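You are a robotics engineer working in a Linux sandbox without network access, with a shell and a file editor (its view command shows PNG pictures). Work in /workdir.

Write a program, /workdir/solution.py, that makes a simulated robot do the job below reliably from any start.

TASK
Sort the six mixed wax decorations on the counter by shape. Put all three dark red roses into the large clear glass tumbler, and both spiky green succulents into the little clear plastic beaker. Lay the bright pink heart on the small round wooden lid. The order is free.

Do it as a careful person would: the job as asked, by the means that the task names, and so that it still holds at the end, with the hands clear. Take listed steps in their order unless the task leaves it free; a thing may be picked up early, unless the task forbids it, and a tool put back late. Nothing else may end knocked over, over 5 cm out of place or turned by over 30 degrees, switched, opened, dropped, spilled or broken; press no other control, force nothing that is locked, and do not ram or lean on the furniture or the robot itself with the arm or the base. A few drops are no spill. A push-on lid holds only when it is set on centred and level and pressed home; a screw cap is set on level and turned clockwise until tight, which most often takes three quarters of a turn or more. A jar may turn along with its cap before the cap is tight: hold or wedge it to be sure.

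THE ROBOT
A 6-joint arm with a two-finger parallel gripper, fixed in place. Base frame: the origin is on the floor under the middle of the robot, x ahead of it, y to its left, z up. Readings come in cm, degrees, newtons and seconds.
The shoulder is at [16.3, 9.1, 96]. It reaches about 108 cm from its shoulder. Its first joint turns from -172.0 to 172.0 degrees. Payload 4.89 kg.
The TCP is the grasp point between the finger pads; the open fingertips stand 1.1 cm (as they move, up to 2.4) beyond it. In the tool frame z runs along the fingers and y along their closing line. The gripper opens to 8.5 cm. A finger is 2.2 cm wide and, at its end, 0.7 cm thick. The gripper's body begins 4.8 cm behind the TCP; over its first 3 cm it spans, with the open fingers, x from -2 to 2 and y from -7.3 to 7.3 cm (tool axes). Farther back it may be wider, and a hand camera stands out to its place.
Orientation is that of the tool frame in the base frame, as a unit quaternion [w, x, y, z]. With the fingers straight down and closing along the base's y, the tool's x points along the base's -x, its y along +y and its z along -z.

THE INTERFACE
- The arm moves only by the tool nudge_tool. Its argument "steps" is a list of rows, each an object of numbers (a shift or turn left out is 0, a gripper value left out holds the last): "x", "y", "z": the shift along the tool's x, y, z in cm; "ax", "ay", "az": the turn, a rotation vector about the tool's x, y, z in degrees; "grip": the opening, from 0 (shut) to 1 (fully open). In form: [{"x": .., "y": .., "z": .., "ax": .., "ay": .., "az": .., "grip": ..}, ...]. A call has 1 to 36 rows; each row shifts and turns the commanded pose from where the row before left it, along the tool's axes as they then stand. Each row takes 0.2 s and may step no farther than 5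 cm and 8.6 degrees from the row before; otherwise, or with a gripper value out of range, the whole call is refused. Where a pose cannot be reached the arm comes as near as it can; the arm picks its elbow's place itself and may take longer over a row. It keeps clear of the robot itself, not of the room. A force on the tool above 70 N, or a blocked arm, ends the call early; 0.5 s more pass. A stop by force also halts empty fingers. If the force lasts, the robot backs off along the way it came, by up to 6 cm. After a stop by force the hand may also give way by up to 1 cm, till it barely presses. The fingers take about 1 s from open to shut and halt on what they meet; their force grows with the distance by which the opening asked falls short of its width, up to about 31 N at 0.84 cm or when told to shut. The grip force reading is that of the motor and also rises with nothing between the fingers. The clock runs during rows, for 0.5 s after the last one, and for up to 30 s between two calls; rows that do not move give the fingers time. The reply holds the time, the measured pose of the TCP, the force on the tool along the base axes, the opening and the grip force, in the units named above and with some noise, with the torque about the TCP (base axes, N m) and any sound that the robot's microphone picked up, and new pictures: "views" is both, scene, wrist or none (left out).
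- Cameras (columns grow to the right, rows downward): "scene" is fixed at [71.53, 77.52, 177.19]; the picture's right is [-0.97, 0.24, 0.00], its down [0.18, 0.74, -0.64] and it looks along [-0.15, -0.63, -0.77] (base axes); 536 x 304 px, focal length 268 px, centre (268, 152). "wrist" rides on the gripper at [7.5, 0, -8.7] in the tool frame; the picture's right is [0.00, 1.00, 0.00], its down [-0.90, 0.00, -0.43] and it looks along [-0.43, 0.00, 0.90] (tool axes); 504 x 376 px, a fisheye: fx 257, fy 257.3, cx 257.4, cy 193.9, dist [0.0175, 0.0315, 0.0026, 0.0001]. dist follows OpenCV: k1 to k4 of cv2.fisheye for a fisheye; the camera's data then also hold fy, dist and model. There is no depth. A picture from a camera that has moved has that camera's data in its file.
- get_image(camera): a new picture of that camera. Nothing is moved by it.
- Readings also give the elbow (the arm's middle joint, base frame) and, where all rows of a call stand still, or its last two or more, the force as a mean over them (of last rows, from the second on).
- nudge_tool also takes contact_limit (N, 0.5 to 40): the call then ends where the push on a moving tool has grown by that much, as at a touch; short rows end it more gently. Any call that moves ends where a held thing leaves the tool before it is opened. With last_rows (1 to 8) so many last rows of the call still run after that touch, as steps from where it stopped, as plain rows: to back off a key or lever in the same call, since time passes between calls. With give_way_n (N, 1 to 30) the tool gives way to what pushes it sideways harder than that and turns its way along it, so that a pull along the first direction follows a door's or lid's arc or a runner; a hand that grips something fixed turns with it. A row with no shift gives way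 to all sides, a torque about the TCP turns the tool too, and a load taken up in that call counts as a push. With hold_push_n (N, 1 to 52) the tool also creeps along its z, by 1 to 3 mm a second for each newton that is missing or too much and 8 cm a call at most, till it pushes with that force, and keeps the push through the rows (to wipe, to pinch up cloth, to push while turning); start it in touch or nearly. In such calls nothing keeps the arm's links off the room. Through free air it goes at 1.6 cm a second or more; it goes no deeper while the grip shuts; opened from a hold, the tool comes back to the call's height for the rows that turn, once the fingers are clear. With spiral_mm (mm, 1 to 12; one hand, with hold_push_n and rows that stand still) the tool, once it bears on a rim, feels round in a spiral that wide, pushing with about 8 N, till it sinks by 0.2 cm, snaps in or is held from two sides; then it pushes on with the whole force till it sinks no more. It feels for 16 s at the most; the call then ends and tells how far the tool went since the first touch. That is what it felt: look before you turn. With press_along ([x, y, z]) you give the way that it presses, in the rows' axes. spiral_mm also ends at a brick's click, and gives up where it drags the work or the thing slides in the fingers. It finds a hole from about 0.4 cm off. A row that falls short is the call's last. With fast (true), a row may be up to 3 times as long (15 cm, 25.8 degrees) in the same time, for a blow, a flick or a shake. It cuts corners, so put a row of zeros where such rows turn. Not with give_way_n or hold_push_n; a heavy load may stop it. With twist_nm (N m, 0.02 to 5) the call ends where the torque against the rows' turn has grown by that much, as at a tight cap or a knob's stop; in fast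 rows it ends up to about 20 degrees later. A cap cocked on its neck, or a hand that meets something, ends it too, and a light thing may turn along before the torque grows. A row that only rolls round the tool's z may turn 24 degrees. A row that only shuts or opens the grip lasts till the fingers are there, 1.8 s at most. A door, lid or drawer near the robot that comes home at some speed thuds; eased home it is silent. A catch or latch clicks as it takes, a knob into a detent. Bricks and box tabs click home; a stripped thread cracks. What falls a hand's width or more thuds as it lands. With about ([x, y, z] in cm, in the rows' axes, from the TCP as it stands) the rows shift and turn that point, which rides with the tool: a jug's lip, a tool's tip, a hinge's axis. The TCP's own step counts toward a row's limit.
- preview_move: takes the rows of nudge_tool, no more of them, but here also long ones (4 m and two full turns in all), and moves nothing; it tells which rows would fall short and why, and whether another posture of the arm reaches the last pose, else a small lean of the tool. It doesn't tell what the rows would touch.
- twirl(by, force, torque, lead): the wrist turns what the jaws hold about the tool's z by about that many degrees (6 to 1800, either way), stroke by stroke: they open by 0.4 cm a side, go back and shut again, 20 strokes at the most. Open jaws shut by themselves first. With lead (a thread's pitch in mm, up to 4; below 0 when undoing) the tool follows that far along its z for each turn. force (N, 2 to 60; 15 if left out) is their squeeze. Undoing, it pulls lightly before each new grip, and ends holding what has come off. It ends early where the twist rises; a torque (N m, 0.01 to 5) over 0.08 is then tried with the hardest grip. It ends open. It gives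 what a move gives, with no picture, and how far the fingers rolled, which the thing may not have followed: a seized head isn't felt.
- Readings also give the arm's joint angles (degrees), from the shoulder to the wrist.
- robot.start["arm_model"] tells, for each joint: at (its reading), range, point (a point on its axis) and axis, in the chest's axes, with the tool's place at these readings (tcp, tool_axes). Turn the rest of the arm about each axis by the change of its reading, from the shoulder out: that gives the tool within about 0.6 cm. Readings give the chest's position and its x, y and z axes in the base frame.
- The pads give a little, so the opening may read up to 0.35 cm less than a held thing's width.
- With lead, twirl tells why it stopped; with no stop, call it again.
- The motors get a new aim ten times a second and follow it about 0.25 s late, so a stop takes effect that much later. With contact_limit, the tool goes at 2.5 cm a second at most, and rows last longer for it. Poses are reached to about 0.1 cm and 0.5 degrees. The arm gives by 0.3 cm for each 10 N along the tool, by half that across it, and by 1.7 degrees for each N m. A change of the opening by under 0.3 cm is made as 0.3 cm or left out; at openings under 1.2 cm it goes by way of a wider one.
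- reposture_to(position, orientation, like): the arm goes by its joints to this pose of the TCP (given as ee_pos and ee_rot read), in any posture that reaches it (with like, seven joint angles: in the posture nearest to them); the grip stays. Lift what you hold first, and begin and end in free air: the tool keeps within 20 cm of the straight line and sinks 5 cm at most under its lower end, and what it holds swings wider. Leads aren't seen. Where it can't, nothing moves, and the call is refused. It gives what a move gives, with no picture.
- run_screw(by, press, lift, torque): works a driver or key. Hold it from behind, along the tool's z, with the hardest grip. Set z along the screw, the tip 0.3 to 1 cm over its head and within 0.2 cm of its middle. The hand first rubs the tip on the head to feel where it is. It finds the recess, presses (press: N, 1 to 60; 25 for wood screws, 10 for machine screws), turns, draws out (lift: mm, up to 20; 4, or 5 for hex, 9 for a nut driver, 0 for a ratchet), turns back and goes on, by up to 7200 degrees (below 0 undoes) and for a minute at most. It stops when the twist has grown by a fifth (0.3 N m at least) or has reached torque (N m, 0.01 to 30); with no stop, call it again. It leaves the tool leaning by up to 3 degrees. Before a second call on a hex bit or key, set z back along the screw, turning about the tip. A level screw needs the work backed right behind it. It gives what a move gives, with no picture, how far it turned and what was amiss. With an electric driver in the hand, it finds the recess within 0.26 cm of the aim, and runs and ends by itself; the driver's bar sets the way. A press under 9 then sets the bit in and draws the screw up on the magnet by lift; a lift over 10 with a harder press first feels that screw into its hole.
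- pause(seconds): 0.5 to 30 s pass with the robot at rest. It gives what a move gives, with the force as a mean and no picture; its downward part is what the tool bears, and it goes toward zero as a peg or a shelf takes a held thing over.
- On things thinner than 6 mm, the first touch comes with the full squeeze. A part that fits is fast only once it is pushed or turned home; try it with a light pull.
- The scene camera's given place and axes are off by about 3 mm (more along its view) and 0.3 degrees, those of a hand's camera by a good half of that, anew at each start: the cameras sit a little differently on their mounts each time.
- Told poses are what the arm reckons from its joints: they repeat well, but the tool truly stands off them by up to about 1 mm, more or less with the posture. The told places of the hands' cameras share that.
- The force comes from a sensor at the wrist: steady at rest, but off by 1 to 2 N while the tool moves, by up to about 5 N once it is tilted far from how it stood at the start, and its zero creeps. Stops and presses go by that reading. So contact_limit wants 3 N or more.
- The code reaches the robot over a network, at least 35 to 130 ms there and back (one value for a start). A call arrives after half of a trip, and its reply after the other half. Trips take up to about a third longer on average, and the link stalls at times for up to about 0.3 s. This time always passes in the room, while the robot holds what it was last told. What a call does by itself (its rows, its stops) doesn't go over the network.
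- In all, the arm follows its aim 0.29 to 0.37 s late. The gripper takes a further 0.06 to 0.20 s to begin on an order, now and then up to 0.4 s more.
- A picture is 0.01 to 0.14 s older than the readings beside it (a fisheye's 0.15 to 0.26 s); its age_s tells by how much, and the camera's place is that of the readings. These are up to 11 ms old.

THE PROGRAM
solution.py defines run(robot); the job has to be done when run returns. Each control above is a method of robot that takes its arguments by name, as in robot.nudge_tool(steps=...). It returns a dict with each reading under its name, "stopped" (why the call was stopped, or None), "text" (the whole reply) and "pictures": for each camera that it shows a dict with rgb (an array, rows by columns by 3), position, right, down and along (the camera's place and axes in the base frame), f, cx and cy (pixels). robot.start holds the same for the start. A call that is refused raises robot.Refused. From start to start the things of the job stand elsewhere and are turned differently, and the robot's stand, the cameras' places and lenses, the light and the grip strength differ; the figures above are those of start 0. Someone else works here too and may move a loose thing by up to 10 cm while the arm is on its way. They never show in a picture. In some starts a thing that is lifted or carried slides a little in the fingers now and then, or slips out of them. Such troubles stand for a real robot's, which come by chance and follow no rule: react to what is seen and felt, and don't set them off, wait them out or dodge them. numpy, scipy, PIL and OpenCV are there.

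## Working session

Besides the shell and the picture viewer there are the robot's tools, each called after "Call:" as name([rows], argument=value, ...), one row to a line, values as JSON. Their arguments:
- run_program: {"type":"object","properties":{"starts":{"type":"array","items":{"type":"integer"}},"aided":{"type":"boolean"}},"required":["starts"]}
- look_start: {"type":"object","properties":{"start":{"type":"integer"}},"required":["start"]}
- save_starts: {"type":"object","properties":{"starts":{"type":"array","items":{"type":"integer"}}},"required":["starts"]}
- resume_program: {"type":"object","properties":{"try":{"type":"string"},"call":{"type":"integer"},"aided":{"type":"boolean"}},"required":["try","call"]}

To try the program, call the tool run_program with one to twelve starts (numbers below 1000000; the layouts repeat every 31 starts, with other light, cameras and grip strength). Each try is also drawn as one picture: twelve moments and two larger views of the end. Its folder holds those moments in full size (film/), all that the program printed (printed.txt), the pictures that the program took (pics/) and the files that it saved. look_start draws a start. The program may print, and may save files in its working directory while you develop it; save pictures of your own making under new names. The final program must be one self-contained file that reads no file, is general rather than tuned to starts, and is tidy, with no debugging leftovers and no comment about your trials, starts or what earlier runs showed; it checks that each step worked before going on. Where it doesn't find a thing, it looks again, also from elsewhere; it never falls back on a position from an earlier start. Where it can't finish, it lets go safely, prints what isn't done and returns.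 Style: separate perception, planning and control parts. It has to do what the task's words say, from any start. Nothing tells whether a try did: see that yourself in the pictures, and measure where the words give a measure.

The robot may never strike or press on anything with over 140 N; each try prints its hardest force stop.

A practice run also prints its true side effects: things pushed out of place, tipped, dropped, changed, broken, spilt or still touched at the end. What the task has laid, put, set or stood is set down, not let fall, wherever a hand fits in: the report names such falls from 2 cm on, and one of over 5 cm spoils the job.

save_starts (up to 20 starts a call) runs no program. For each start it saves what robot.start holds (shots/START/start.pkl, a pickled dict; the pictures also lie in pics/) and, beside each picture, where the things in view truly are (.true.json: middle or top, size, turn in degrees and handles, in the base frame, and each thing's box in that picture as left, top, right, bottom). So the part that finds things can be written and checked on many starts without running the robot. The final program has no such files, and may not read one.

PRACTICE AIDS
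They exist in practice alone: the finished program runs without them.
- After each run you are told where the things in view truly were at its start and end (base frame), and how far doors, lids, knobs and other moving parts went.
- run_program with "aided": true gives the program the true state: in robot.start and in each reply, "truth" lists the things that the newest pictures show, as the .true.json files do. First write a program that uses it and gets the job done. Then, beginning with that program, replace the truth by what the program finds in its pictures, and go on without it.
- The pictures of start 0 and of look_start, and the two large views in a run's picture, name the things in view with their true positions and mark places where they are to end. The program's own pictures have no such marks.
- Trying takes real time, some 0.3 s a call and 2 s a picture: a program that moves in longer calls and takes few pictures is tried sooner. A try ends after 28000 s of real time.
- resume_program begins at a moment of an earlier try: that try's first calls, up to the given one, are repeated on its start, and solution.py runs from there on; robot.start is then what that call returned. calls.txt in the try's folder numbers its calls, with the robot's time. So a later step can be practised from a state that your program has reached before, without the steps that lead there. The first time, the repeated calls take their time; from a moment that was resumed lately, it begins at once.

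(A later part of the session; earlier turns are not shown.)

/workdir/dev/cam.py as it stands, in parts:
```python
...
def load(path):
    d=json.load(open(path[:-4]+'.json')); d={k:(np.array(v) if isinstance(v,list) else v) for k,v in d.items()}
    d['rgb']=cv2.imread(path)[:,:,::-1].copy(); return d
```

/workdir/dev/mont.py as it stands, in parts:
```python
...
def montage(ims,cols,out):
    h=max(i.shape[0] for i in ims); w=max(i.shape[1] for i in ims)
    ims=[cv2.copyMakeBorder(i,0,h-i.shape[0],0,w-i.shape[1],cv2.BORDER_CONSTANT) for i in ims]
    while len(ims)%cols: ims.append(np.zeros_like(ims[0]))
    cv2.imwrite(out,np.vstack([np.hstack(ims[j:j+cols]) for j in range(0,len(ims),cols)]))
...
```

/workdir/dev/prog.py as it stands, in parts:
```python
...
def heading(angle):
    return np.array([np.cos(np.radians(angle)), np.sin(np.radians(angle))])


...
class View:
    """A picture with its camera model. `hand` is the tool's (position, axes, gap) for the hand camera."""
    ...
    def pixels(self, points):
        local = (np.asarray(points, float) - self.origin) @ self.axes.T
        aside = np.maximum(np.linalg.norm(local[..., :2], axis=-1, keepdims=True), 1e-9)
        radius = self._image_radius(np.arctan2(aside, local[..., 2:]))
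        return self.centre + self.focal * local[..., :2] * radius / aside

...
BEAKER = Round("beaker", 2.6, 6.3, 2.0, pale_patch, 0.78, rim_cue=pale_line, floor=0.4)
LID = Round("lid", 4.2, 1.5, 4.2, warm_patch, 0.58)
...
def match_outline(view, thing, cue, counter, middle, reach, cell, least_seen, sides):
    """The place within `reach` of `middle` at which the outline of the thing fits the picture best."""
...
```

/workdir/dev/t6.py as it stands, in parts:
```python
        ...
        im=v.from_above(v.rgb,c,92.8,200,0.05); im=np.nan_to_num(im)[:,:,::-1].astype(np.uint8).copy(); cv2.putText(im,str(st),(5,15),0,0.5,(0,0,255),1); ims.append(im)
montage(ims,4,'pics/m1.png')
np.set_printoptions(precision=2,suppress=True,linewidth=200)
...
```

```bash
    def _rows_to(self, goal, step):
        start, position, axes = self.pose, self.position, self.axes
        turn = abs(goal.twist - start.twist) + abs(goal.lean - start.lean) + abs(bearing(goal.place) - bearing(start.place))
        count = int(max(np.linalg.norm(goal.position - position) / step, turn / 7)) + 1
        rows = []
        for index in range(1, count + 1):
            pose = start.toward(goal, index / count)
            shift = axes.T @ (pose.position - position)
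            rotation = Rotation.from_matrix(axes.T @ pose.axes).as_rotvec(degrees=True)
            rows.append(dict(zip(("x", "y", "z", "ax", "ay", "az"), map(float, (*shift, *rotation)))))
            position, axes = pose.position, pose.axes
        return rows + [{}] * 3

    def move(self, goal, tolerance=0.5):
        """Goes straight to a pose through free air."""
        for _ in range(3):
            finished = self._run(self._rows_to(goal, 4.0))
            error = np.linalg.norm(goal.position - self.position)
            if not finished and np.linalg.norm(self.reading["contact_force"]) > 10:
                raise Setback("the arm met something on its way")
            if finished and error <= tolerance:
                return
        if error > 1.0:
            raise Setback("the arm fell short of a pose")

    def _rest_force(self):
        self._run([{}] * 3)
        return np.array(self.reading.get("mean force", self.reading["contact_force"]), float)

    def feel_toward(self, goal, step):
        """Goes slowly toward a pose; True if a touch stopped it on the way."""
        free = np.array(self.reading.get("mean force", self.reading["contact_force"]), float)
        for _ in range(3):
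            if self._run(self._rows_to(goal, step), contact_limit=self.TOUCH):
                return False
            if np.linalg.norm(self._rest_force() - free) > self.TOUCH / 2:
                break
        return True

    def rise(self, z):
        """Draws straight up, leaning more only where the reach demands it."""
        pose = self.pose
        if pose.z < z - 0.5:
            self.move(leaned_to_reach(replace(pose, z=z)) or replace(pose, z=z))

    def travel(self, goal, z):
        """Goes to a pose, or to the spot over it, by way of the height z or more."""
        if goal is None:
            raise Setback("a pose is out of reach")
        self.rise(z)
        level = max(z, min(self.position[2], goal.z))
        if self.position[2] > level + 3:
            self.move(replace(self.pose, z=level))
        if goal.z > level + 3 or goal.z <= level:
            self.move(leaned_to_reach(replace(goal, z=level)) or replace(goal, z=level))
        if goal.z > level:
            self.move(goal)

    def set_gap(self, gap):
        self.asked_gap = min(gap, FULL_GAP)
        self.reading = self.robot.nudge_tool(steps=[{"grip": self.asked_gap / FULL_GAP}])

    def _squeezes(self):
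        return self.reading["gripper_force"] > 1.5 and self.gap > self.asked_gap + 0.06

    def pinch(self, width):
        """Closes in small steps on a piece of about that width and holds it lightly."""
        self.set_gap(width + self.GAP_STEP)
        while not self._squeezes():
            if self.asked_gap - self.GAP_STEP < 1.25:
                raise Setback("the fingers closed on nothing")
            self.set_gap(self.asked_gap - self.GAP_STEP)
        width = self.gap
        if width - self.asked_gap < self.SQUEEZE - 0.08:
            self.set_gap(self.asked_gap + self.GAP_STEP)
            self.set_gap(width - self.SQUEEZE)
        if not self._squeezes():
            raise Setback("the piece slid out of the pinch")
        self.carrying = True

    def _keep_hold(self):
        """Takes up the slack if the piece has slid to a narrower part; raises if it is gone."""
        if not self._squeezes() and self.asked_gap - self.GAP_STEP >= 1.25:
            self.set_gap(self.asked_gap - self.GAP_STEP)
        if not self._squeezes():
            self.carrying = False
            raise Dropped("the piece slipped out of the fingers")

    def release(self, gap):
        self.carrying = False
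        self.set_gap(gap)


# ======================================================================================================
# The job
# ======================================================================================================

class Sorter:
    USUAL_COUNTER_HEIGHT = 91.0     # serves until the fingers have felt the true height
    SURVEY = ((0, 0), (0, -24), (0, 24))
    WIDER_SURVEY = ((-14, -16), (14, -14), (14, 14), (0, -40), (-14, 14), (0, 38))
    OPENING = 0.5                   # by how much the fingers open to let go
    MOST_ATTEMPTS = 18

    def __init__(self, robot):
        self.robot = robot
        self.arm = Arm(robot)
        self.scene = Scene(self.USUAL_COUNTER_HEIGHT)
        self.hub = None             # where the pieces lay at first; the searches are laid out around it
        self.placed = Counter()
        self.failed_twists = {kind: [] for kind in KINDS}
        self.drop_sites = []

    @property
    def travel_z(self):
        return self.scene.counter + TRAVEL_HEIGHT

    def travel(self, goal):
        self.arm.travel(goal, self.travel_z)

    # ----- looking

    def find_hub(self):
        """Finds the trivet with the pieces in the first pictures, else by turning the hand where it is."""
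        pictures, start = self.robot.start["pictures"], self.arm.pose

        def views():
            yield self.arm.view_of(pictures["wrist"])
            yield View(pictures["scene"])
            for twist in (0, -60, 60):
                self.arm.move(replace(start, twist=twist, lean=25))
                yield self.arm.look()
                yield View(self.robot.get_image(camera="scene")["pictures"]["scene"])

        for view in views():
            score, place = find_round(view, TRIVET, self.scene.counter, SHOULDER[:2] + (45, 0), 70)
            spots = [view.point_at(blob.ray, self.scene.top_of(TRIVET)) for blob in find_blobs(view)]
            if score >= TRIVET.sure and any(distance(spot, place) < TRIVET.radius + 2 for spot in spots):
                return place
        raise Setback("the decorations were not found")

    def look_at(self, target):
        """Takes in all that a high view toward `target` shows."""
        self.travel(vantage(self.scene, target, self.hub))
        view = self.arm.look()
        self.scene.note_rounds(view)
        return view

    def survey(self):
        """Lists the loose pieces anew, looking farther afield while any are unaccounted for."""
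        self.arm.rise(self.travel_z)
        self.arm.set_gap(FULL_GAP)
        self.scene.rounds, self.scene.loose = {}, []
        views = [self.look_at(target) for target in places_around(self.hub, self.SURVEY)]
        for kind in KINDS:
            self.search(kind.home)
        for view in views:
            self.scene.note_pieces(view)
        for target in self.drop_sites + places_around(self.hub, self.WIDER_SURVEY):
            loose = Counter(piece.kind for piece in self.scene.loose)
            if all(self.placed[kind] + loose[kind] >= kind.count for kind in KINDS):
                break
            self.scene.note_pieces(self.look_at(target))
        for kind, count in Counter(piece.kind for piece in self.scene.loose).items():
            self.placed[kind] = max(0, min(self.placed[kind], kind.count - count))

    def search(self, thing, first=()):
        """Looks from one place after another until a thing is recognised; returns its place or None."""
        targets = [*first, *places_around(self.hub, self.WIDER_SURVEY + self.SURVEY)]
        tried = []
        while self.scene.place_of(thing) is None and targets:
            hint = self.scene.rounds.get(thing)
            promising = hint and hint.score > 0.8 * thing.sure and all(distance(hint.place, t) > 5 for t in tried)
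            tried.append(hint.place if promising else targets.pop(0))
            self.look_at(tried[-1])
        return self.scene.place_of(thing)

    def calibrate(self):
        views = []
        place = SHOULDER[:2] + min(distance(self.hub, SHOULDER), 80) * heading(bearing(self.hub))
        for twist in (45, -45):
            self.travel(leaned_to_reach(Pose(place, self.travel_z, twist)))
            views.append(self.arm.look())
        self.arm.mount_error = mount_error(self.scene, *views)
        for view in views:
            view.origin -= view.hand[1] @ self.arm.mount_error
            self.scene.note_pieces(view)

    # ----- picking up

    LOOK_HEIGHT = 5.5   # of the fingertips over a piece's base, for the last look at it

    def plan_pick(self, piece, direction=None):
        return plan_approach(self.scene, piece.place, piece.base, self.LOOK_HEIGHT, piece.width + 1.0, direction,
                             self.failed_twists[piece.kind])

    def next_piece(self):
        """The piece with the most room around it; of the roses, small ones go first, as they are easier to spread."""
        def merit(piece):
            approach = self.plan_pick(piece)
            return (approach.merit if approach else -9) - 0.6 * piece.width * (piece.kind is ROSE)
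        return max(self.scene.loose, key=merit)

    def hover_over(self, piece):
        """Brings the open fingers low over a piece, following it if it is not where it was."""
        direction = None
        for _ in range(5):
            approach = self.plan_pick(piece, direction)
            if approach is None:
                self.scene.loose.remove(piece)
                raise Setback(f"a {piece.kind.name} lies out of reach")
            gap = piece.width + 1.0
            pose = fingertip_pose(piece.place, piece.base + self.LOOK_HEIGHT, gap, approach.twist, approach.lean)
            self.travel(pose)
            self.arm.set_gap(gap)
            if self.arm.feel_toward(pose, 1.0):
                self.failed_twists[piece.kind].append(approach.twist)
                raise Setback("the hand met something over the piece")
            view = self.arm.look()
            self.scene.loose.remove(piece)
            seen = [new for new in self.scene.note_pieces(view) if new in self.scene.loose
                    and (new.kind is piece.kind or distance(new.place, piece.place) < 1.5)]
            if not seen:
                raise Setback(f"a {piece.kind.name} is no longer where it was")
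            expected, piece = piece, min(seen, key=lambda new: distance(new.place, piece.place))
            if piece.kind is HEART and direction is None:
                direction = heart_direction(view, piece.place, piece.base + PIECE_MIDDLE)
                if abs(self.plan_pick(piece, direction).twist - approach.twist) > 10:
                    continue
            if distance(piece.place, expected.place) < 0.8:
                return piece, approach
        raise Setback(f"a {piece.kind.name} could not be pinpointed")

    def pick(self, piece):
        """Takes a piece at its foot, where it is widest: the fingertips first feel for the surface."""
        piece, approach = self.hover_over(piece)

        def at_height(height, gap=self.arm.gap):
            return fingertip_pose(piece.place, height, gap, approach.twist, approach.lean)

        self.arm.move(at_height(piece.base + PIECE_HEIGHT + 1.0), tolerance=0.15)
        touched = (self.arm.feel_toward(at_height(piece.base + 0.4), 0.25)
                   or self.arm.feel_toward(at_height(piece.base - 1.2), 0.1))
        surface = self.arm.tip_height
        try:
            if not touched or surface > piece.base + 0.45:
                raise Setback("the fingertips did not reach the surface beside the piece")
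            if piece.base == self.scene.top_of(TRIVET) and abs(surface - piece.base) < 0.5 and not self.placed:
                self.scene.counter += surface - piece.base
            self.arm.move(at_height(surface + 0.08, piece.width), tolerance=0.07)
            self.arm.pinch(piece.width)
        except Setback:
            self.failed_twists[piece.kind].append(approach.twist)
            self.arm.release(piece.width + 1.0)
            raise
        self.scene.loose.remove(piece)
        self.failed_twists[piece.kind].clear()
        return replace(piece, base=surface)

    # ----- putting down

    def follow(self, thing, reach):
        """Looks at the thing below the hand and notes its exact place; returns how far off that was, or None."""
        expected = self.scene.place_of(thing)
        view = self.arm.look()
        place = pinpoint_round(view, thing, self.scene.counter, expected, reach)
        if place is None:
            return None
        self.scene.rounds[thing] = Sighting(1.0, place)
        return distance(place, expected)

    def lowest_tip_height(self, thing, lean):
        """How low the fingertips go: into the glass until the knuckles are just over its rim, to just over the
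        rim of the beaker, which is too narrow for them, and to just over the lid."""
        top = self.scene.top_of(thing)
        if thing is GLASS:
            return top - KNUCKLE_BEHIND_TIP + 0.3 + np.sin(np.radians(lean))
        return top + (0.25 if thing is BEAKER else 0.8)

    def lower_to(self, thing):
        """Brings the piece down to a container in stages, with a look at each. Returns the last pose's maker."""
        gap = self.arm.gap
        for _ in range(6):
            place = self.scene.place_of(thing)
            if place is None:
                raise Setback(f"the {thing.name} was not found")
            near = self.scene.top_of(thing) + (3.0 if thing is LID else 1.2)
            lowest = self.lowest_tip_height(thing, 0)
            approach = plan_approach(self.scene, place, lowest, near - lowest, gap + self.OPENING)
            if approach is None:
                raise Setback(f"the {thing.name} is out of reach")
            aside = spot_in_glass(gap + self.OPENING, self.placed[ROSE]) if thing is GLASS and approach.lean < 3 else 0

            def at_height(height):
                centre = self.scene.place_of(thing)
                spot = centre + aside * heading(bearing(centre) + approach.twist)
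                return fingertip_pose(spot, height, gap, approach.twist, approach.lean)

            self.travel(at_height(near))
            shift = self.follow(thing, 12)
            if shift is not None and shift < 2.0:
                if self.arm.feel_toward(at_height(near), 1.0):
                    continue
                shift = self.follow(thing, 12)
            if shift is not None and shift < 1.0:
                self.arm.move(at_height(near), tolerance=0.12)
                lowest = self.lowest_tip_height(thing, approach.lean)
                self.arm.feel_toward(at_height(lowest), 0.25)
                shift = self.follow(thing, 2) if self.arm.tip_height < lowest + 1.0 else 0.6
                if shift is not None and shift < 0.5:
                    return at_height
                self.arm.move(at_height(near) if shift else replace(self.arm.pose, z=at_height(near).z))
            if shift is None:
                del self.scene.rounds[thing]
                self.search(thing, places_around(place, ((0, 0), (-8, 10), (-8, -10))))
        raise Setback(f"the piece could not be brought to the {thing.name}")

    def deliver(self, piece):
        thing = piece.kind.home
        at_height = self.lower_to(thing)
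        if thing is LID:
            top = self.scene.top_of(LID)
            if not self.arm.feel_toward(at_height(top - 0.5), 0.1):
                raise Setback("the lid was not felt under the heart")
            self.arm.move(replace(self.arm.pose, z=self.arm.position[2] + 0.08))
        self.arm.release(self.arm.gap + self.OPENING * (2 if thing is LID else 1))
        self.arm.move(replace(self.arm.pose, z=at_height(self.scene.top_of(thing) + 1.2).z))
        self.arm.rise(self.travel_z)
        view = self.arm.look()
        if not any(blob.kind.home is thing or blob.kind is not SUCCULENT is not piece.kind
                   for blob in find_blobs(view) if self.scene.seen_in(view, blob, thing)):
            raise Dropped(f"the {piece.kind.name} is not seen at the {thing.name}")
        self.placed[piece.kind] += 1

    def put_back(self, piece):
        """Sets the piece in the fingers down where it came from."""
        approach = self.plan_pick(piece)

        def at_height(height):
            return fingertip_pose(piece.place, height, self.arm.gap, approach.twist, approach.lean)

        self.travel(at_height(piece.base + 1.0))
        if not self.arm.feel_toward(at_height(piece.base + 1.0), 0.4):
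            self.arm.feel_toward(at_height(piece.base - 1.2), 0.1)
        self.arm.release(self.arm.gap + 1.0)

    # ----- the whole

    def sort_piece(self, piece):
        try:
            piece = self.pick(piece)
            self.deliver(piece)
        except Setback as setback:
            print(f"Trying again: {setback}.")
            if isinstance(setback, Dropped):
                self.drop_sites.insert(0, self.arm.pose.place)
            if self.arm.carrying:
                self.put_back(piece)

    def sort_all(self):
        self.hub = self.find_hub()
        self.survey()
        self.calibrate()
        attempts = 0
        while self.scene.loose and attempts < self.MOST_ATTEMPTS:
            self.sort_piece(self.next_piece())
            attempts += 1
            if not self.scene.loose:
                self.survey()

    def report(self):
        left = [f"{kind.count - self.placed[kind]} {kind.name}(s) not at the {kind.home.name}"
                for kind in KINDS if self.placed[kind] < kind.count]
        print("Not done: " + "; ".join(left) + "." if left else "All six decorations are sorted.")


def run(robot):
    sorter = Sorter(robot)
    try:
        sorter.sort_all()
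    except (Setback, robot.Refused) as trouble:
        print(f"Stopped: {trouble}.")
    sorter.report()
E
cat > dev/wrap.py <<'E'


# ---------------- development wrapper (logging only) ----------------
import pickle as _pickle, traceback as _tb
_run = run
class _Proxy:
    def __init__(s, robot):
        s._r = robot; s.start = robot.start; s.Refused = robot.Refused; s.log = [('start', {}, dict(robot.start))]; s.n = 0
    def __getattr__(s, name):
        f = getattr(s._r, name)
        def g(**k):
            rep = f(**k); s.n += 1
            s.log.append((name, k, dict(rep)))
            return rep
        return g
_OUT = []
def _say(*a):
    _OUT.append(' '.join(str(np.round(x, 2)) if isinstance(x, (np.ndarray, float)) else str(x) for x in a))
def _trace(cls, name, show):
    f = getattr(cls, name)
    def g(self, *a, **k):
        try: out = f(self, *a, **k)
        except Exception as e:
            _say('#%d' % _P.n, name, 'RAISED', repr(e)); raise
        _say('#%d' % _P.n, name, *show(self, a, out)); return out
    setattr(cls, name, g)
def _st(a): return ('t', a.reading['time'], 'at', a.position, 'tw %.0f ln %.0f' % (a.pose.twist, a.pose.lean), 'gap', a.gap, 'gf', a.reading['gripper_force'], 'F', a.reading.get('mean force', a.reading['contact_force']))
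_trace(Sorter, 'find_hub', lambda s, a, o: (o,))
_trace(Sorter, 'look_at', lambda s, a, o: (a[0], {t.name: (round(v.score, 2), v.place.round(1).tolist()) for t, v in s.scene.rounds.items()}))
_trace(Sorter, 'survey', lambda s, a, o: ([(p.kind.name, p.place.round(1).tolist(), round(p.width, 1)) for p in s.scene.loose], {k.name: v for k, v in s.placed.items()}))
_trace(Sorter, 'calibrate', lambda s, a, o: (s.arm.mount_error,))
_trace(Sorter, 'hover_over', lambda s, a, o: (o[0].kind.name, o[0].place, o[0].width, tuple(round(float(x), 2) for x in o[1])))
_trace(Sorter, 'pick', lambda s, a, o: (o.kind.name, 'surface', o.base, 'tip', s.arm.tip_height, *_st(s.arm)))
_trace(Sorter, 'follow', lambda s, a, o: (a[0].name, o, s.scene.place_of(a[0]), *_st(s.arm)))
_trace(Sorter, 'deliver', lambda s, a, o: (a[0].kind.name, *_st(s.arm)))
_trace(Arm, 'feel_toward', lambda s, a, o: (o, 'goal z', float(a[0].z), *_st(s)))
_trace(Arm, 'set_gap', lambda s, a, o: (float(a[0]), '->', s.gap, s.reading['gripper_force'], 'Fz', s.reading['contact_force'][2]))
def run(robot):
    global _P
    _P = _Proxy(robot); _OUT.clear()
    try: _run(_P)
    except Exception: print(_tb.format_exc())
    finally:
        open('trace.txt', 'w').write('\n'.join(_OUT) + '\n')
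        _pickle.dump(_P.log, open('log.pkl', 'wb'))
E
cat > dev/build.sh <<'E'
#!/bin/bash
# build.sh dev|final
cd /workdir
if [ "$1" = final ]; then cp dev/prog.py solution.py; else cat dev/prog.py dev/wrap.py > solution.py; fi
python3 -m py_compile solution.py && rm -rf __pycache__ && echo built $1
E
chmod +x dev/build.sh; dev/build.sh dev
cat > dev/t8.py <<'E'
import sys,time; sys.path.insert(0,'dev')
from data import *; from prog import *; from base import quat_m
bad=0
for i in range(40):
    d=pickle.load(open(f'shots/{i}/start.pkl','rb')); T=truth0(i); c=np.mean([t['centre'][:2] for k,t in T.items() if k[0].startswith('wax')],0)
    o=[]
    for v in (View(d['pictures']['wrist'],(np.array(d['ee_pos']),quat_m(d['ee_rot']),d['finger_gap'])),View(d['pictures']['scene'])):
        t0=time.time(); s,p=find_round(v,TRIVET,91,SHOULDER[:2]+(45,0),70)
        n=sum(distance(v.point_at(b.ray,92),p)<11.5 for b in find_blobs(v))
        o.append('%.2f err %4.1f blobs %d'%(s,distance(p,c),n))
    print(i,' | '.join(o),end='\n' if i%2 else '     ')
print(time.time()-t0)
E
python3 dev/t8.py
```

```text
built dev
0 0.96 err  0.9 blobs 6 | 0.95 err  0.5 blobs 6     1 0.96 err  1.3 blobs 5 | 0.91 err  1.8 blobs 6
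2 0.95 err  0.8 blobs 6 | 0.96 err 52.3 blobs 0     3 0.95 err  0.5 blobs 6 | 0.94 err  0.4 blobs 6
4 0.56 err  0.6 blobs 3 | 0.96 err  1.5 blobs 6     5 0.94 err  0.5 blobs 6 | 0.96 err  0.5 blobs 6
6 0.85 err  1.3 blobs 6 | 0.95 err  1.9 blobs 6     7 0.75 err  0.5 blobs 4 | 0.98 err  0.8 blobs 6
8 0.30 err  1.0 blobs 0 | 0.94 err  1.4 blobs 6     9 0.96 err  1.2 blobs 6 | 0.98 err  0.8 blobs 6
10 0.88 err  1.1 blobs 6 | 0.90 err  1.1 blobs 6     11 0.54 err  1.8 blobs 3 | 0.96 err  1.4 blobs 6
12 0.89 err  1.7 blobs 6 | 0.93 err  2.1 blobs 6     13 0.92 err  1.1 blobs 6 | 0.97 err  1.2 blobs 6
14 0.97 err  1.1 blobs 5 | 0.96 err  0.8 blobs 6     15 0.94 err  0.4 blobs 6 | 0.96 err  0.2 blobs 6
16 0.97 err  1.0 blobs 5 | 0.96 err  1.2 blobs 6     17 0.33 err 67.6 blobs 0 | 0.94 err  0.5 blobs 6
18 0.74 err  0.3 blobs 5 | 0.97 err  0.6 blobs 6     19 0.86 err  1.4 blobs 5 | 0.96 err  1.0 blobs 6
20 0.92 err  1.0 blobs 6 | 0.94 err  1.2 blobs 6     21 0.94 err  1.1 blobs 6 | 0.89 err  0.5 blobs 6
22 0.84 err  1.6 blobs 5 | 0.89 err  1.2 blobs 6     23 0.63 err  0.9 blobs 2 | 0.95 err  0.6 blobs 6
24 0.94 err  1.6 blobs 6 | 0.98 err  2.0 blobs 6     25 0.96 err  1.1 blobs 6 | 0.96 err  1.1 blobs 6
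26 0.95 err  0.9 blobs 6 | 0.97 err  1.0 blobs 6     27 0.95 err  1.0 blobs 6 | 0.90 err  0.5 blobs 6
28 0.70 err  0.7 blobs 4 | 0.96 err  0.6 blobs 6     29 0.92 err  2.4 blobs 4 | 0.99 err  2.9 blobs 6
30 0.86 err  0.5 blobs 6 | 0.95 err  1.1 blobs 6     31 0.97 err  0.9 blobs 6 | 0.97 err  1.1 blobs 6
32 0.93 err  1.0 blobs 6 | 0.95 err  2.1 blobs 6     33 0.92 err  1.3 blobs 6 | 0.98 err  1.0 blobs 6
34 0.95 err  0.8 blobs 5 | 0.96 err  0.2 blobs 6     35 0.91 err  1.3 blobs 6 | 0.95 err  0.6 blobs 6
36 0.92 err  0.2 blobs 6 | 0.96 err  0.4 blobs 6     37 0.75 err  1.3 blobs 6 | 0.93 err  0.8 blobs 6
38 0.97 err  0.8 blobs 6 | 0.92 err  0.9 blobs 6     39 0.93 err  1.5 blobs 6 | 0.94 err  1.8 blobs 5
0.4141659736633301
```

Call:
run_program(starts=[1], aided=true)

```text
start 1: the program ran to its end; ended at 2495 s after 1501 calls; force stops 0; side effects: none; picture: runs/010_start1/film.png
truly, at the start (base frame, cm): wax rose middle [59.5, 37.5, 93.0], turned 58.0 degrees; candle glass middle [68.5, 0.7, 95.6], turned -2.0 degrees; wax rose middle [64.1, 24.4, 93.0], turned -90.0 degrees; wax rose middle [54.1, 31.1, 92.9], turned 57.0 degrees; wax succulent middle [57.7, 24.4, 93.2], turned -90.0 degrees; plastic beaker middle [54.4, -3.5, 94.2], turned -156.0 degrees; wax succulent middle [64.6, 28.8, 93.1], turned 98.0 degrees; wax heart middle [58.5, 28.8, 92.7], turned -2.0 degrees; wooden candle lid middle [68.8, 53.9, 91.7], turned -17.0 degrees
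truly, at the end (base frame, cm): wax rose middle [59.4, 37.5, 93.0], turned 59.0 degrees; candle glass middle [68.5, 0.7, 95.6], turned -2.0 degrees; wax rose middle [64.1, 24.5, 93.0], turned -90.0 degrees; wax rose middle [54.1, 31.1, 92.9], turned 57.0 degrees; wax succulent middle [58.0, 24.2, 93.2], turned -88.0 degrees; plastic beaker middle [54.4, -3.5, 94.2], turned -156.0 degrees; wax succulent middle [64.9, 28.6, 93.1], turned 111.0 degrees; wax heart middle [68.7, 53.7, 93.2], turned 0.0 degrees; wooden candle lid middle [68.8, 53.9, 91.7], turned -17.0 degrees; number two cork trivet middle [60.9, 30.0, 91.5], turned -90.0 degrees; candle wick middle [88.7, 28.4, 97.3], turned 30.0 degrees; candle wick middle [90.2, 30.2, 97.3], turned -10.0 degrees; wick tin middle [90.3, 28.6, 94.0], turned -90.0 degrees; candle wick middle [90.3, 27.0, 97.3], turned -90.0 degrees; candle wick middle [91.9, 28.6, 97.3], turned -50.0 degrees; decoration mould middle [80.2, -2.4, 92.1], turned -78.0 degrees
truly, parts that move: left wax counter cupboard door turns from 0 (shut) to 94 (open) degrees: 0 at the start, 0 to 0 on the way, 0 at the end
Trying again: the piece could not be brought to the beaker.
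Trying again: the piece could not be brought to the beaker.
Trying again: the piece could not be brought to the beaker.
Trying again: the piece could not be brought to the beaker.
Trying again: the piece could not be brought to the beaker.
Trying again: the piece could not be brought to the beaker.
Trying again: the piece could not be brought to the beaker.
Trying again: the piece could not be brought to the beaker.
Trying again: the piece could not be brought to the beaker.
Trying again: the piece could not be brought to the beaker.
Trying again: the piece could not be brought to the beaker.
Trying again: the piece could not be brought to the beaker.
Trying again: the piece could not be brought to the beaker.
Trying again: the piece could not be brought to the beaker.
Trying again: the piece could not be brought to the beaker.
Trying again: the piece could not be brought to the beaker.
Trying again: the piece could not be brought to the beaker.
Not done: 3 rose(s) not at the glass; 2 succulent(s) not at the beaker.
```

```bash
cd /workdir; cut -c1-230 runs/010_start1/trace.txt | head -75
```

```text
#0 find_hub [61.  29.6]
#1 set_gap 8.5 -> 8.52 0.1 Fz -0.4
#4 look_at [61.  29.6] {'glass': (0.65, [68.7, 0.8]), 'beaker': (0.94, [54.9, -3.4]), 'lid': (0.47, [69.3, 53.8]), 'trivet': (0.96, [61.3, 29.8]), 'wick tin': (0.76, [90.5, 28.6])}
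#6 look_at [72.37  8.47] {'glass': (0.76, [68.6, 0.6]), 'beaker': (0.95, [54.8, -3.8]), 'lid': (0.47, [69.3, 53.8]), 'trivet': (0.96, [61.3, 29.8]), 'wick tin': (0.76, [90.5, 28.6])}
#8 look_at [49.63 50.73] {'glass': (0.76, [68.6, 0.6]), 'beaker': (0.95, [54.8, -3.8]), 'lid': (0.77, [69.3, 53.9]), 'trivet': (0.96, [61.3, 29.8]), 'wick tin': (0.76, [90.5, 28.6])}
#8 survey [('heart', [58.6, 28.8], np.float64(2.3)), ('rose', [64.2, 24.1], np.float64(2.4)), ('rose', [54.3, 31.2], np.float64(2.4)), ('rose', [59.7, 37.5], np.float64(2.9)), ('succulent', [58.0, 24.5], np.float64(3.7)), ('succul
#13 calibrate [-0.03 -0.19  0.  ]
#15 set_gap 4.49 -> 4.52 0.1 Fz 0.5
#16 feel_toward False goal z 99.7 t 33.3 at [57.83 24.45 99.77] tw 20 ln -0 gap 4.52 gf 0.0 F [-0.16, 0.13, 0.26]
#17 hover_over succulent [57.78 24.45] 3.39 (1.14, 20.0, 0.0)
#19 feel_toward False goal z 94.6 t 38.7 at [57.76 24.41 94.57] tw 20 ln -0 gap 4.52 gf 0.0 F [0.22, -0.05, 0.54]
#25 feel_toward True goal z 93.0 t 47.3 at [57.78 24.41 94.17] tw 20 ln -0 gap 4.52 gf 0.1 F [-0.46, 0.04, 0.66]
#27 set_gap 3.7 -> 3.72 0.1 Fz 0.1
#28 set_gap 3.39 -> 3.44 0.1 Fz -0.1
#29 set_gap 3.08 -> 3.4 18.8 Fz 0.1
#29 pick succulent surface 91.98 tip 92.06 t 52.9 at [57.8 24.5 94.4] tw 20 ln 0 gap 3.4 gf 18.8 F [-0.4, 0.03, 0.15]
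#32 follow beaker 0.57 [54.37 -3.48] t 57.7 at [ 54.8   -3.79 106.01] tw -0 ln -0 gap 3.4 gf 18.6 F [-0.05, -0.21, 0.23]
#33 feel_toward False goal z 100.84 t 61.2 at [ 54.43  -3.46 100.94] tw -0 ln 0 gap 3.4 gf 18.3 F [-0.15, 0.24, 0.26]
#34 follow beaker None [54.37 -3.48] t 61.2 at [ 54.43  -3.46 100.94] tw -0 ln 0 gap 3.4 gf 18.3 F [-0.15, 0.24, 0.26]
#38 look_at [54.81 -3.84] {'glass': (0.76, [68.6, 0.6]), 'lid': (0.77, [69.3, 53.9]), 'trivet': (0.96, [61.3, 29.8]), 'wick tin': (0.76, [90.5, 28.6]), 'beaker': (0.97, [54.6, -3.3])}
#41 follow beaker 0.31 [54.39 -3.5 ] t 71.6 at [ 54.63  -3.27 105.99] tw -0 ln -0 gap 3.4 gf 18.6 F [0.2, 0.19, 0.27]
#42 feel_toward False goal z 100.84 t 75.1 at [ 54.42  -3.54 100.85] tw 0 ln -0 gap 3.4 gf 19.0 F [-0.02, 0.1, 0.33]
#43 follow beaker None [54.39 -3.5 ] t 75.1 at [ 54.42  -3.54 100.85] tw 0 ln -0 gap 3.4 gf 19.0 F [-0.02, 0.1, 0.33]
#47 look_at [54.65 -3.34] {'glass': (0.76, [68.6, 0.6]), 'lid': (0.77, [69.3, 53.9]), 'trivet': (0.96, [61.3, 29.8]), 'wick tin': (0.76, [90.5, 28.6]), 'beaker': (0.97, [54.5, -3.7])}
#50 follow beaker 0.17 [54.4  -3.49] t 85.4 at [ 54.49  -3.58 105.95] tw 0 ln -0 gap 3.4 gf 18.7 F [0.26, -0.02, 0.17]
#51 feel_toward False goal z 100.84 t 89.0 at [ 54.45  -3.48 100.91] tw 0 ln -0 gap 3.4 gf 18.9 F [-0.01, 0.08, 0.55]
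#52 follow beaker None [54.4  -3.49] t 89.0 at [ 54.45  -3.48 100.91] tw 0 ln -0 gap 3.4 gf 18.9 F [-0.01, 0.08, 0.55]
#56 look_at [54.46 -3.65] {'glass': (0.76, [68.6, 0.6]), 'lid': (0.77, [69.3, 53.9]), 'trivet': (0.96, [61.3, 29.8]), 'wick tin': (0.76, [90.5, 28.6]), 'beaker': (0.97, [54.6, -3.6])}
#59 follow beaker 0.27 [54.39 -3.49] t 99.6 at [ 54.65  -3.55 105.91] tw 0 ln -0 gap 3.4 gf 18.8 F [0.05, 0.41, 0.02]
#60 feel_toward False goal z 100.84 t 103.2 at [ 54.33  -3.49 100.85] tw -0 ln 0 gap 3.4 gf 18.1 F [0.46, 0.22, 0.53]
#61 follow beaker None [54.39 -3.49] t 103.2 at [ 54.33  -3.49 100.85] tw -0 ln 0 gap 3.4 gf 18.1 F [0.46, 0.22, 0.53]
#65 look_at [54.65 -3.55] {'glass': (0.76, [68.6, 0.6]), 'lid': (0.77, [69.3, 53.9]), 'trivet': (0.96, [61.3, 29.8]), 'wick tin': (0.76, [90.5, 28.6]), 'beaker': (0.96, [54.8, -3.4])}
#68 follow beaker 0.4 [54.4  -3.48] t 113.6 at [ 54.75  -3.46 105.95] tw -0 ln 0 gap 3.4 gf 18.7 F [-0.08, 0.31, 0.24]
#69 feel_toward False goal z 100.84 t 117.2 at [ 54.38  -3.46 100.95] tw -0 ln 0 gap 3.4 gf 18.7 F [0.35, 0.19, 0.55]
#70 follow beaker None [54.4  -3.48] t 117.2 at [ 54.38  -3.46 100.95] tw -0 ln 0 gap 3.4 gf 18.7 F [0.35, 0.19, 0.55]
#74 look_at [54.8  -3.44] {'glass': (0.76, [68.6, 0.6]), 'lid': (0.77, [69.3, 53.9]), 'trivet': (0.96, [61.3, 29.8]), 'wick tin': (0.76, [90.5, 28.6]), 'beaker': (0.97, [54.6, -3.4])}
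#77 follow beaker 0.19 [54.41 -3.49] t 127.5 at [ 54.6   -3.44 106.  ] tw 0 ln 0 gap 3.4 gf 19.0 F [0.09, 0.35, 0.54]
#78 feel_toward False goal z 100.84 t 131.0 at [ 54.46  -3.49 100.88] tw -0 ln 0 gap 3.4 gf 18.9 F [0.07, 0.3, 0.38]
#79 follow beaker None [54.41 -3.49] t 131.0 at [ 54.46  -3.49 100.88] tw -0 ln 0 gap 3.4 gf 18.9 F [0.07, 0.3, 0.38]
#83 look_at [54.57 -3.39] {'glass': (0.76, [68.6, 0.6]), 'lid': (0.77, [69.3, 53.9]), 'trivet': (0.96, [61.3, 29.8]), 'wick tin': (0.76, [90.5, 28.6]), 'beaker': (0.96, [54.8, -3.7])}
#83 deliver RAISED Setback('the piece could not be brought to the beaker')
#86 feel_toward False goal z 95.32 t 149.7 at [57.89 24.44 95.35] tw 20 ln -0 gap 3.4 gf 18.9 F [-0.02, 0.27, 0.62]
#92 feel_toward True goal z 93.12 t 159.1 at [57.82 24.44 94.43] tw 20 ln 0 gap 3.4 gf 18.7 F [-0.32, 0.25, 0.92]
#93 set_gap 4.4 -> 4.44 0.0 Fz 0.5
#96 set_gap 3.36 -> 3.36 0.0 Fz 0.5
#97 feel_toward False goal z 99.84 t 169.4 at [58.55 29.07 99.93] tw -10 ln -0 gap 3.36 gf 0.1 F [-0.09, 0.1, 0.73]
#101 set_gap 3.35 -> 3.36 0.0 Fz 0.5
#102 feel_toward False goal z 99.84 t 177.7 at [58.45 29.04 99.86] tw 10 ln 0 gap 3.36 gf 0.1 F [-0.48, 0.06, 0.57]
#103 hover_over heart [58.44 28.96] 2.33 (0.13, 10.0, 0.0)
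#105 feel_toward False goal z 94.74 t 183.2 at [58.51 28.91 94.78] tw 10 ln -0 gap 3.36 gf 0.1 F [-0.26, 0.23, 0.59]
#111 feel_toward True goal z 93.14 t 191.5 at [58.47 29.   94.35] tw 10 ln 0 gap 3.36 gf 0.1 F [-0.04, 0.2, 1.04]
#113 set_gap 2.64 -> 2.64 0.0 Fz 0.0
#114 set_gap 2.33 -> 2.48 2.5 Fz 0.3
#115 set_gap 2.64 -> 2.64 0.1 Fz 0.1
#116 set_gap 2.15 -> 2.48 18.4 Fz 0.6
#116 pick heart surface 92.0 tip 92.06 t 198.6 at [58.43 28.91 94.47] tw 10 ln 0 gap 2.48 gf 18.4 F [-0.11, 0.35, 0.48]
#119 follow lid 0.5 [68.87 53.7 ] t 203.2 at [ 69.33  53.9  105.94] tw 0 ln -0 gap 2.48 gf 19.0 F [-0.29, 0.46, 0.74]
#120 feel_toward False goal z 97.91 t 208.0 at [68.93 53.67 97.95] tw 0 ln -0 gap 2.48 gf 18.2 F [-0.05, 0.12, 0.67]
#121 follow lid 0.21 [68.97 53.88] t 208.0 at [68.93 53.67 97.95] tw 0 ln -0 gap 2.48 gf 18.2 F [-0.05, 0.12, 0.67]
#123 feel_toward False goal z 95.71 t 212.8 at [68.99 53.92 95.72] tw -0 ln 0 gap 2.48 gf 18.8 F [-0.14, 0.37, 0.49]
#124 follow lid 0.35 [68.63 53.78] t 212.8 at [68.99 53.92 95.72] tw -0 ln 0 gap 2.48 gf 18.8 F [-0.14, 0.37, 0.49]
#130 feel_toward True goal z 94.41 t 222.5 at [68.76 53.76 94.97] tw -0 ln -0 gap 2.48 gf 19.1 F [-0.04, 0.47, 0.85]
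#132 set_gap 3.48 -> 3.52 0.1 Fz 0.6
#135 deliver heart t 228.6 at [ 68.69  53.8  105.95] tw -0 ln -0 gap 3.52 gf 0.1 F [-0.57, -0.06, 0.51]
#137 set_gap 4.49 -> 4.52 0.1 Fz 0.7
#138 feel_toward False goal z 99.7 t 236.5 at [57.92 24.36 99.71] tw 0 ln -0 gap 4.52 gf 0.0 F [-0.26, 0.11, 0.48]
#139 hover_over succulent [57.85 24.36] 3.42 (1.2, 0.0, 0.0)
#141 feel_toward False goal z 94.6 t 241.9 at [57.85 24.29 94.56] tw 0 ln -0 gap 4.52 gf 0.0 F [-0.21, 0.11, 0.5]
#147 feel_toward True goal z 93.0 t 250.1 at [57.86 24.29 94.19] tw 0 ln 0 gap 4.52 gf 0.2 F [-0.36, 0.11, 0.91]
#149 set_gap 3.73 -> 3.72 0.2 Fz 0.2
#150 set_gap 3.42 -> 3.44 0.0 Fz 0.3
#151 set_gap 3.11 -> 3.2 1.8 Fz 0.3
#152 set_gap 3.42 -> 3.48 0.1 Fz 0.1
#153 set_gap 2.87 -> 3.2 18.8 Fz 0.3
#153 pick succulent surface 91.99 tip 92.04 t 258.3 at [57.87 24.4  94.39] tw 0 ln -0 gap 3.2 gf 18.8 F [-0.34, -0.14, 0.4]
```

```bash
cd /workdir; cat > dev/logs.py <<'E'
import pickle, glob, sys, numpy as np
sys.path.insert(0,'/workdir/dev')
from scipy.spatial.transform import Rotation as Rot
import prog
def quat_m(q): return Rot.from_quat([q[1],q[2],q[3],q[0]]).as_matrix()
def mount(d):
    for l in open(d+'/trace.txt'):
        if ' calibrate [' in l: return np.array([float(x) for x in l.split('[')[1].split(']')[0].split()])
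    return np.zeros(3)
def shots(d):
    """yields n, view, last reading, truth, rgb"""
    L=pickle.load(open(d+'/log.pkl','rb')); m=mount(d); last=None
    for n,(name,k,r) in enumerate(L):
        if 'ee_pos' in r: last=r
        if 'wrist' in (r.get('pictures') or {}):
            pic=r['pictures']['wrist']
            yield n,(lambda pic=pic,last=last: prog.View(pic,(np.array(last['ee_pos']),quat_m(last['ee_rot']),last['finger_gap']),m)),last,[t for t in r.get('truth') or [] if 'size' in t and t['centre'][2]<120],pic['rgb']
E
cat > dev/t9.py <<'E'
import sys; sys.path.insert(0,'dev')
from logs import *; from prog import *; from mont import montage
ims=[]
for n,mk,last,T,rgb in shots('runs/010_start1'):
    if n in(32,34,119,121,124,135):
        v=mk(); im=rgb[:,:,::-1].copy(); im[~v.clear]//=2
        th=BEAKER if n<100 else LID
        c=[np.array(t['centre'][:2]) for t in T if t['name']==('plastic beaker' if n<100 else 'wooden candle lid')][0]
        for cue,t in ((pale_line,replace(th,foot=0)),(th.cue,th)):
            r=match_outline(v,t,cue,91,c,12,0.1,0.4,48); e=match_outline(v,t,cue,91,c,0.4,0.04,0.4,72)
            print(n,cue.__name__,round(r.score,2),(r.place-c).round(2),round(e.score,2),(e.place-c).round(2))
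        for a in range(0,360,10):
            u=v.pixels(np.r_[c+th.radius*heading(a),91+th.height]); cv2.circle(im,tuple(u.round().astype(int)),0,(0,0,255))
        ims.append(im)
montage(ims,3,'pics/m1.png')
E
ls -la runs/010_start1/log.pkl; python3 dev/t9.py
```

```text
-rw-r--r-- 1 agent agent 202897573 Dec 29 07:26 runs/010_start1/log.pkl
32 pale_line 0.51 [0. 0.] 0.58 [-0.04  0.04]
32 pale_patch 0.74 [-0.3  0. ] 0.74 [-0.32  0.08]
34 pale_line 0.19 [0. 0.] 0.34 [0. 0.]
34 pale_patch 0.6 [-0.6  0.2] 0.52 [-0.4  -0.16]
119 pale_line 0.02 [-1.  -9.6] -0.3 [-0.4  0. ]
119 warm_patch 0.83 [ 0.1 -0.2] 0.83 [ 0.08 -0.2 ]
121 pale_line 0.08 [10.8  4.1] -0.17 [0.16 0.12]
121 warm_patch 0.82 [-0.1  0. ] 0.82 [ 0.2  -0.04]
124 pale_line 0.19 [-1.1 -9.6] -0.18 [0.16 0.12]
124 warm_patch 0.83 [-0.1 -0.1] 0.84 [-0.16 -0.12]
135 pale_line 0.03 [-1.1 -9.7] -0.28 [-0.4   0.16]
135 warm_patch 0.84 [ 0.  -0.2] 0.85 [ 0.04 -0.24]
```

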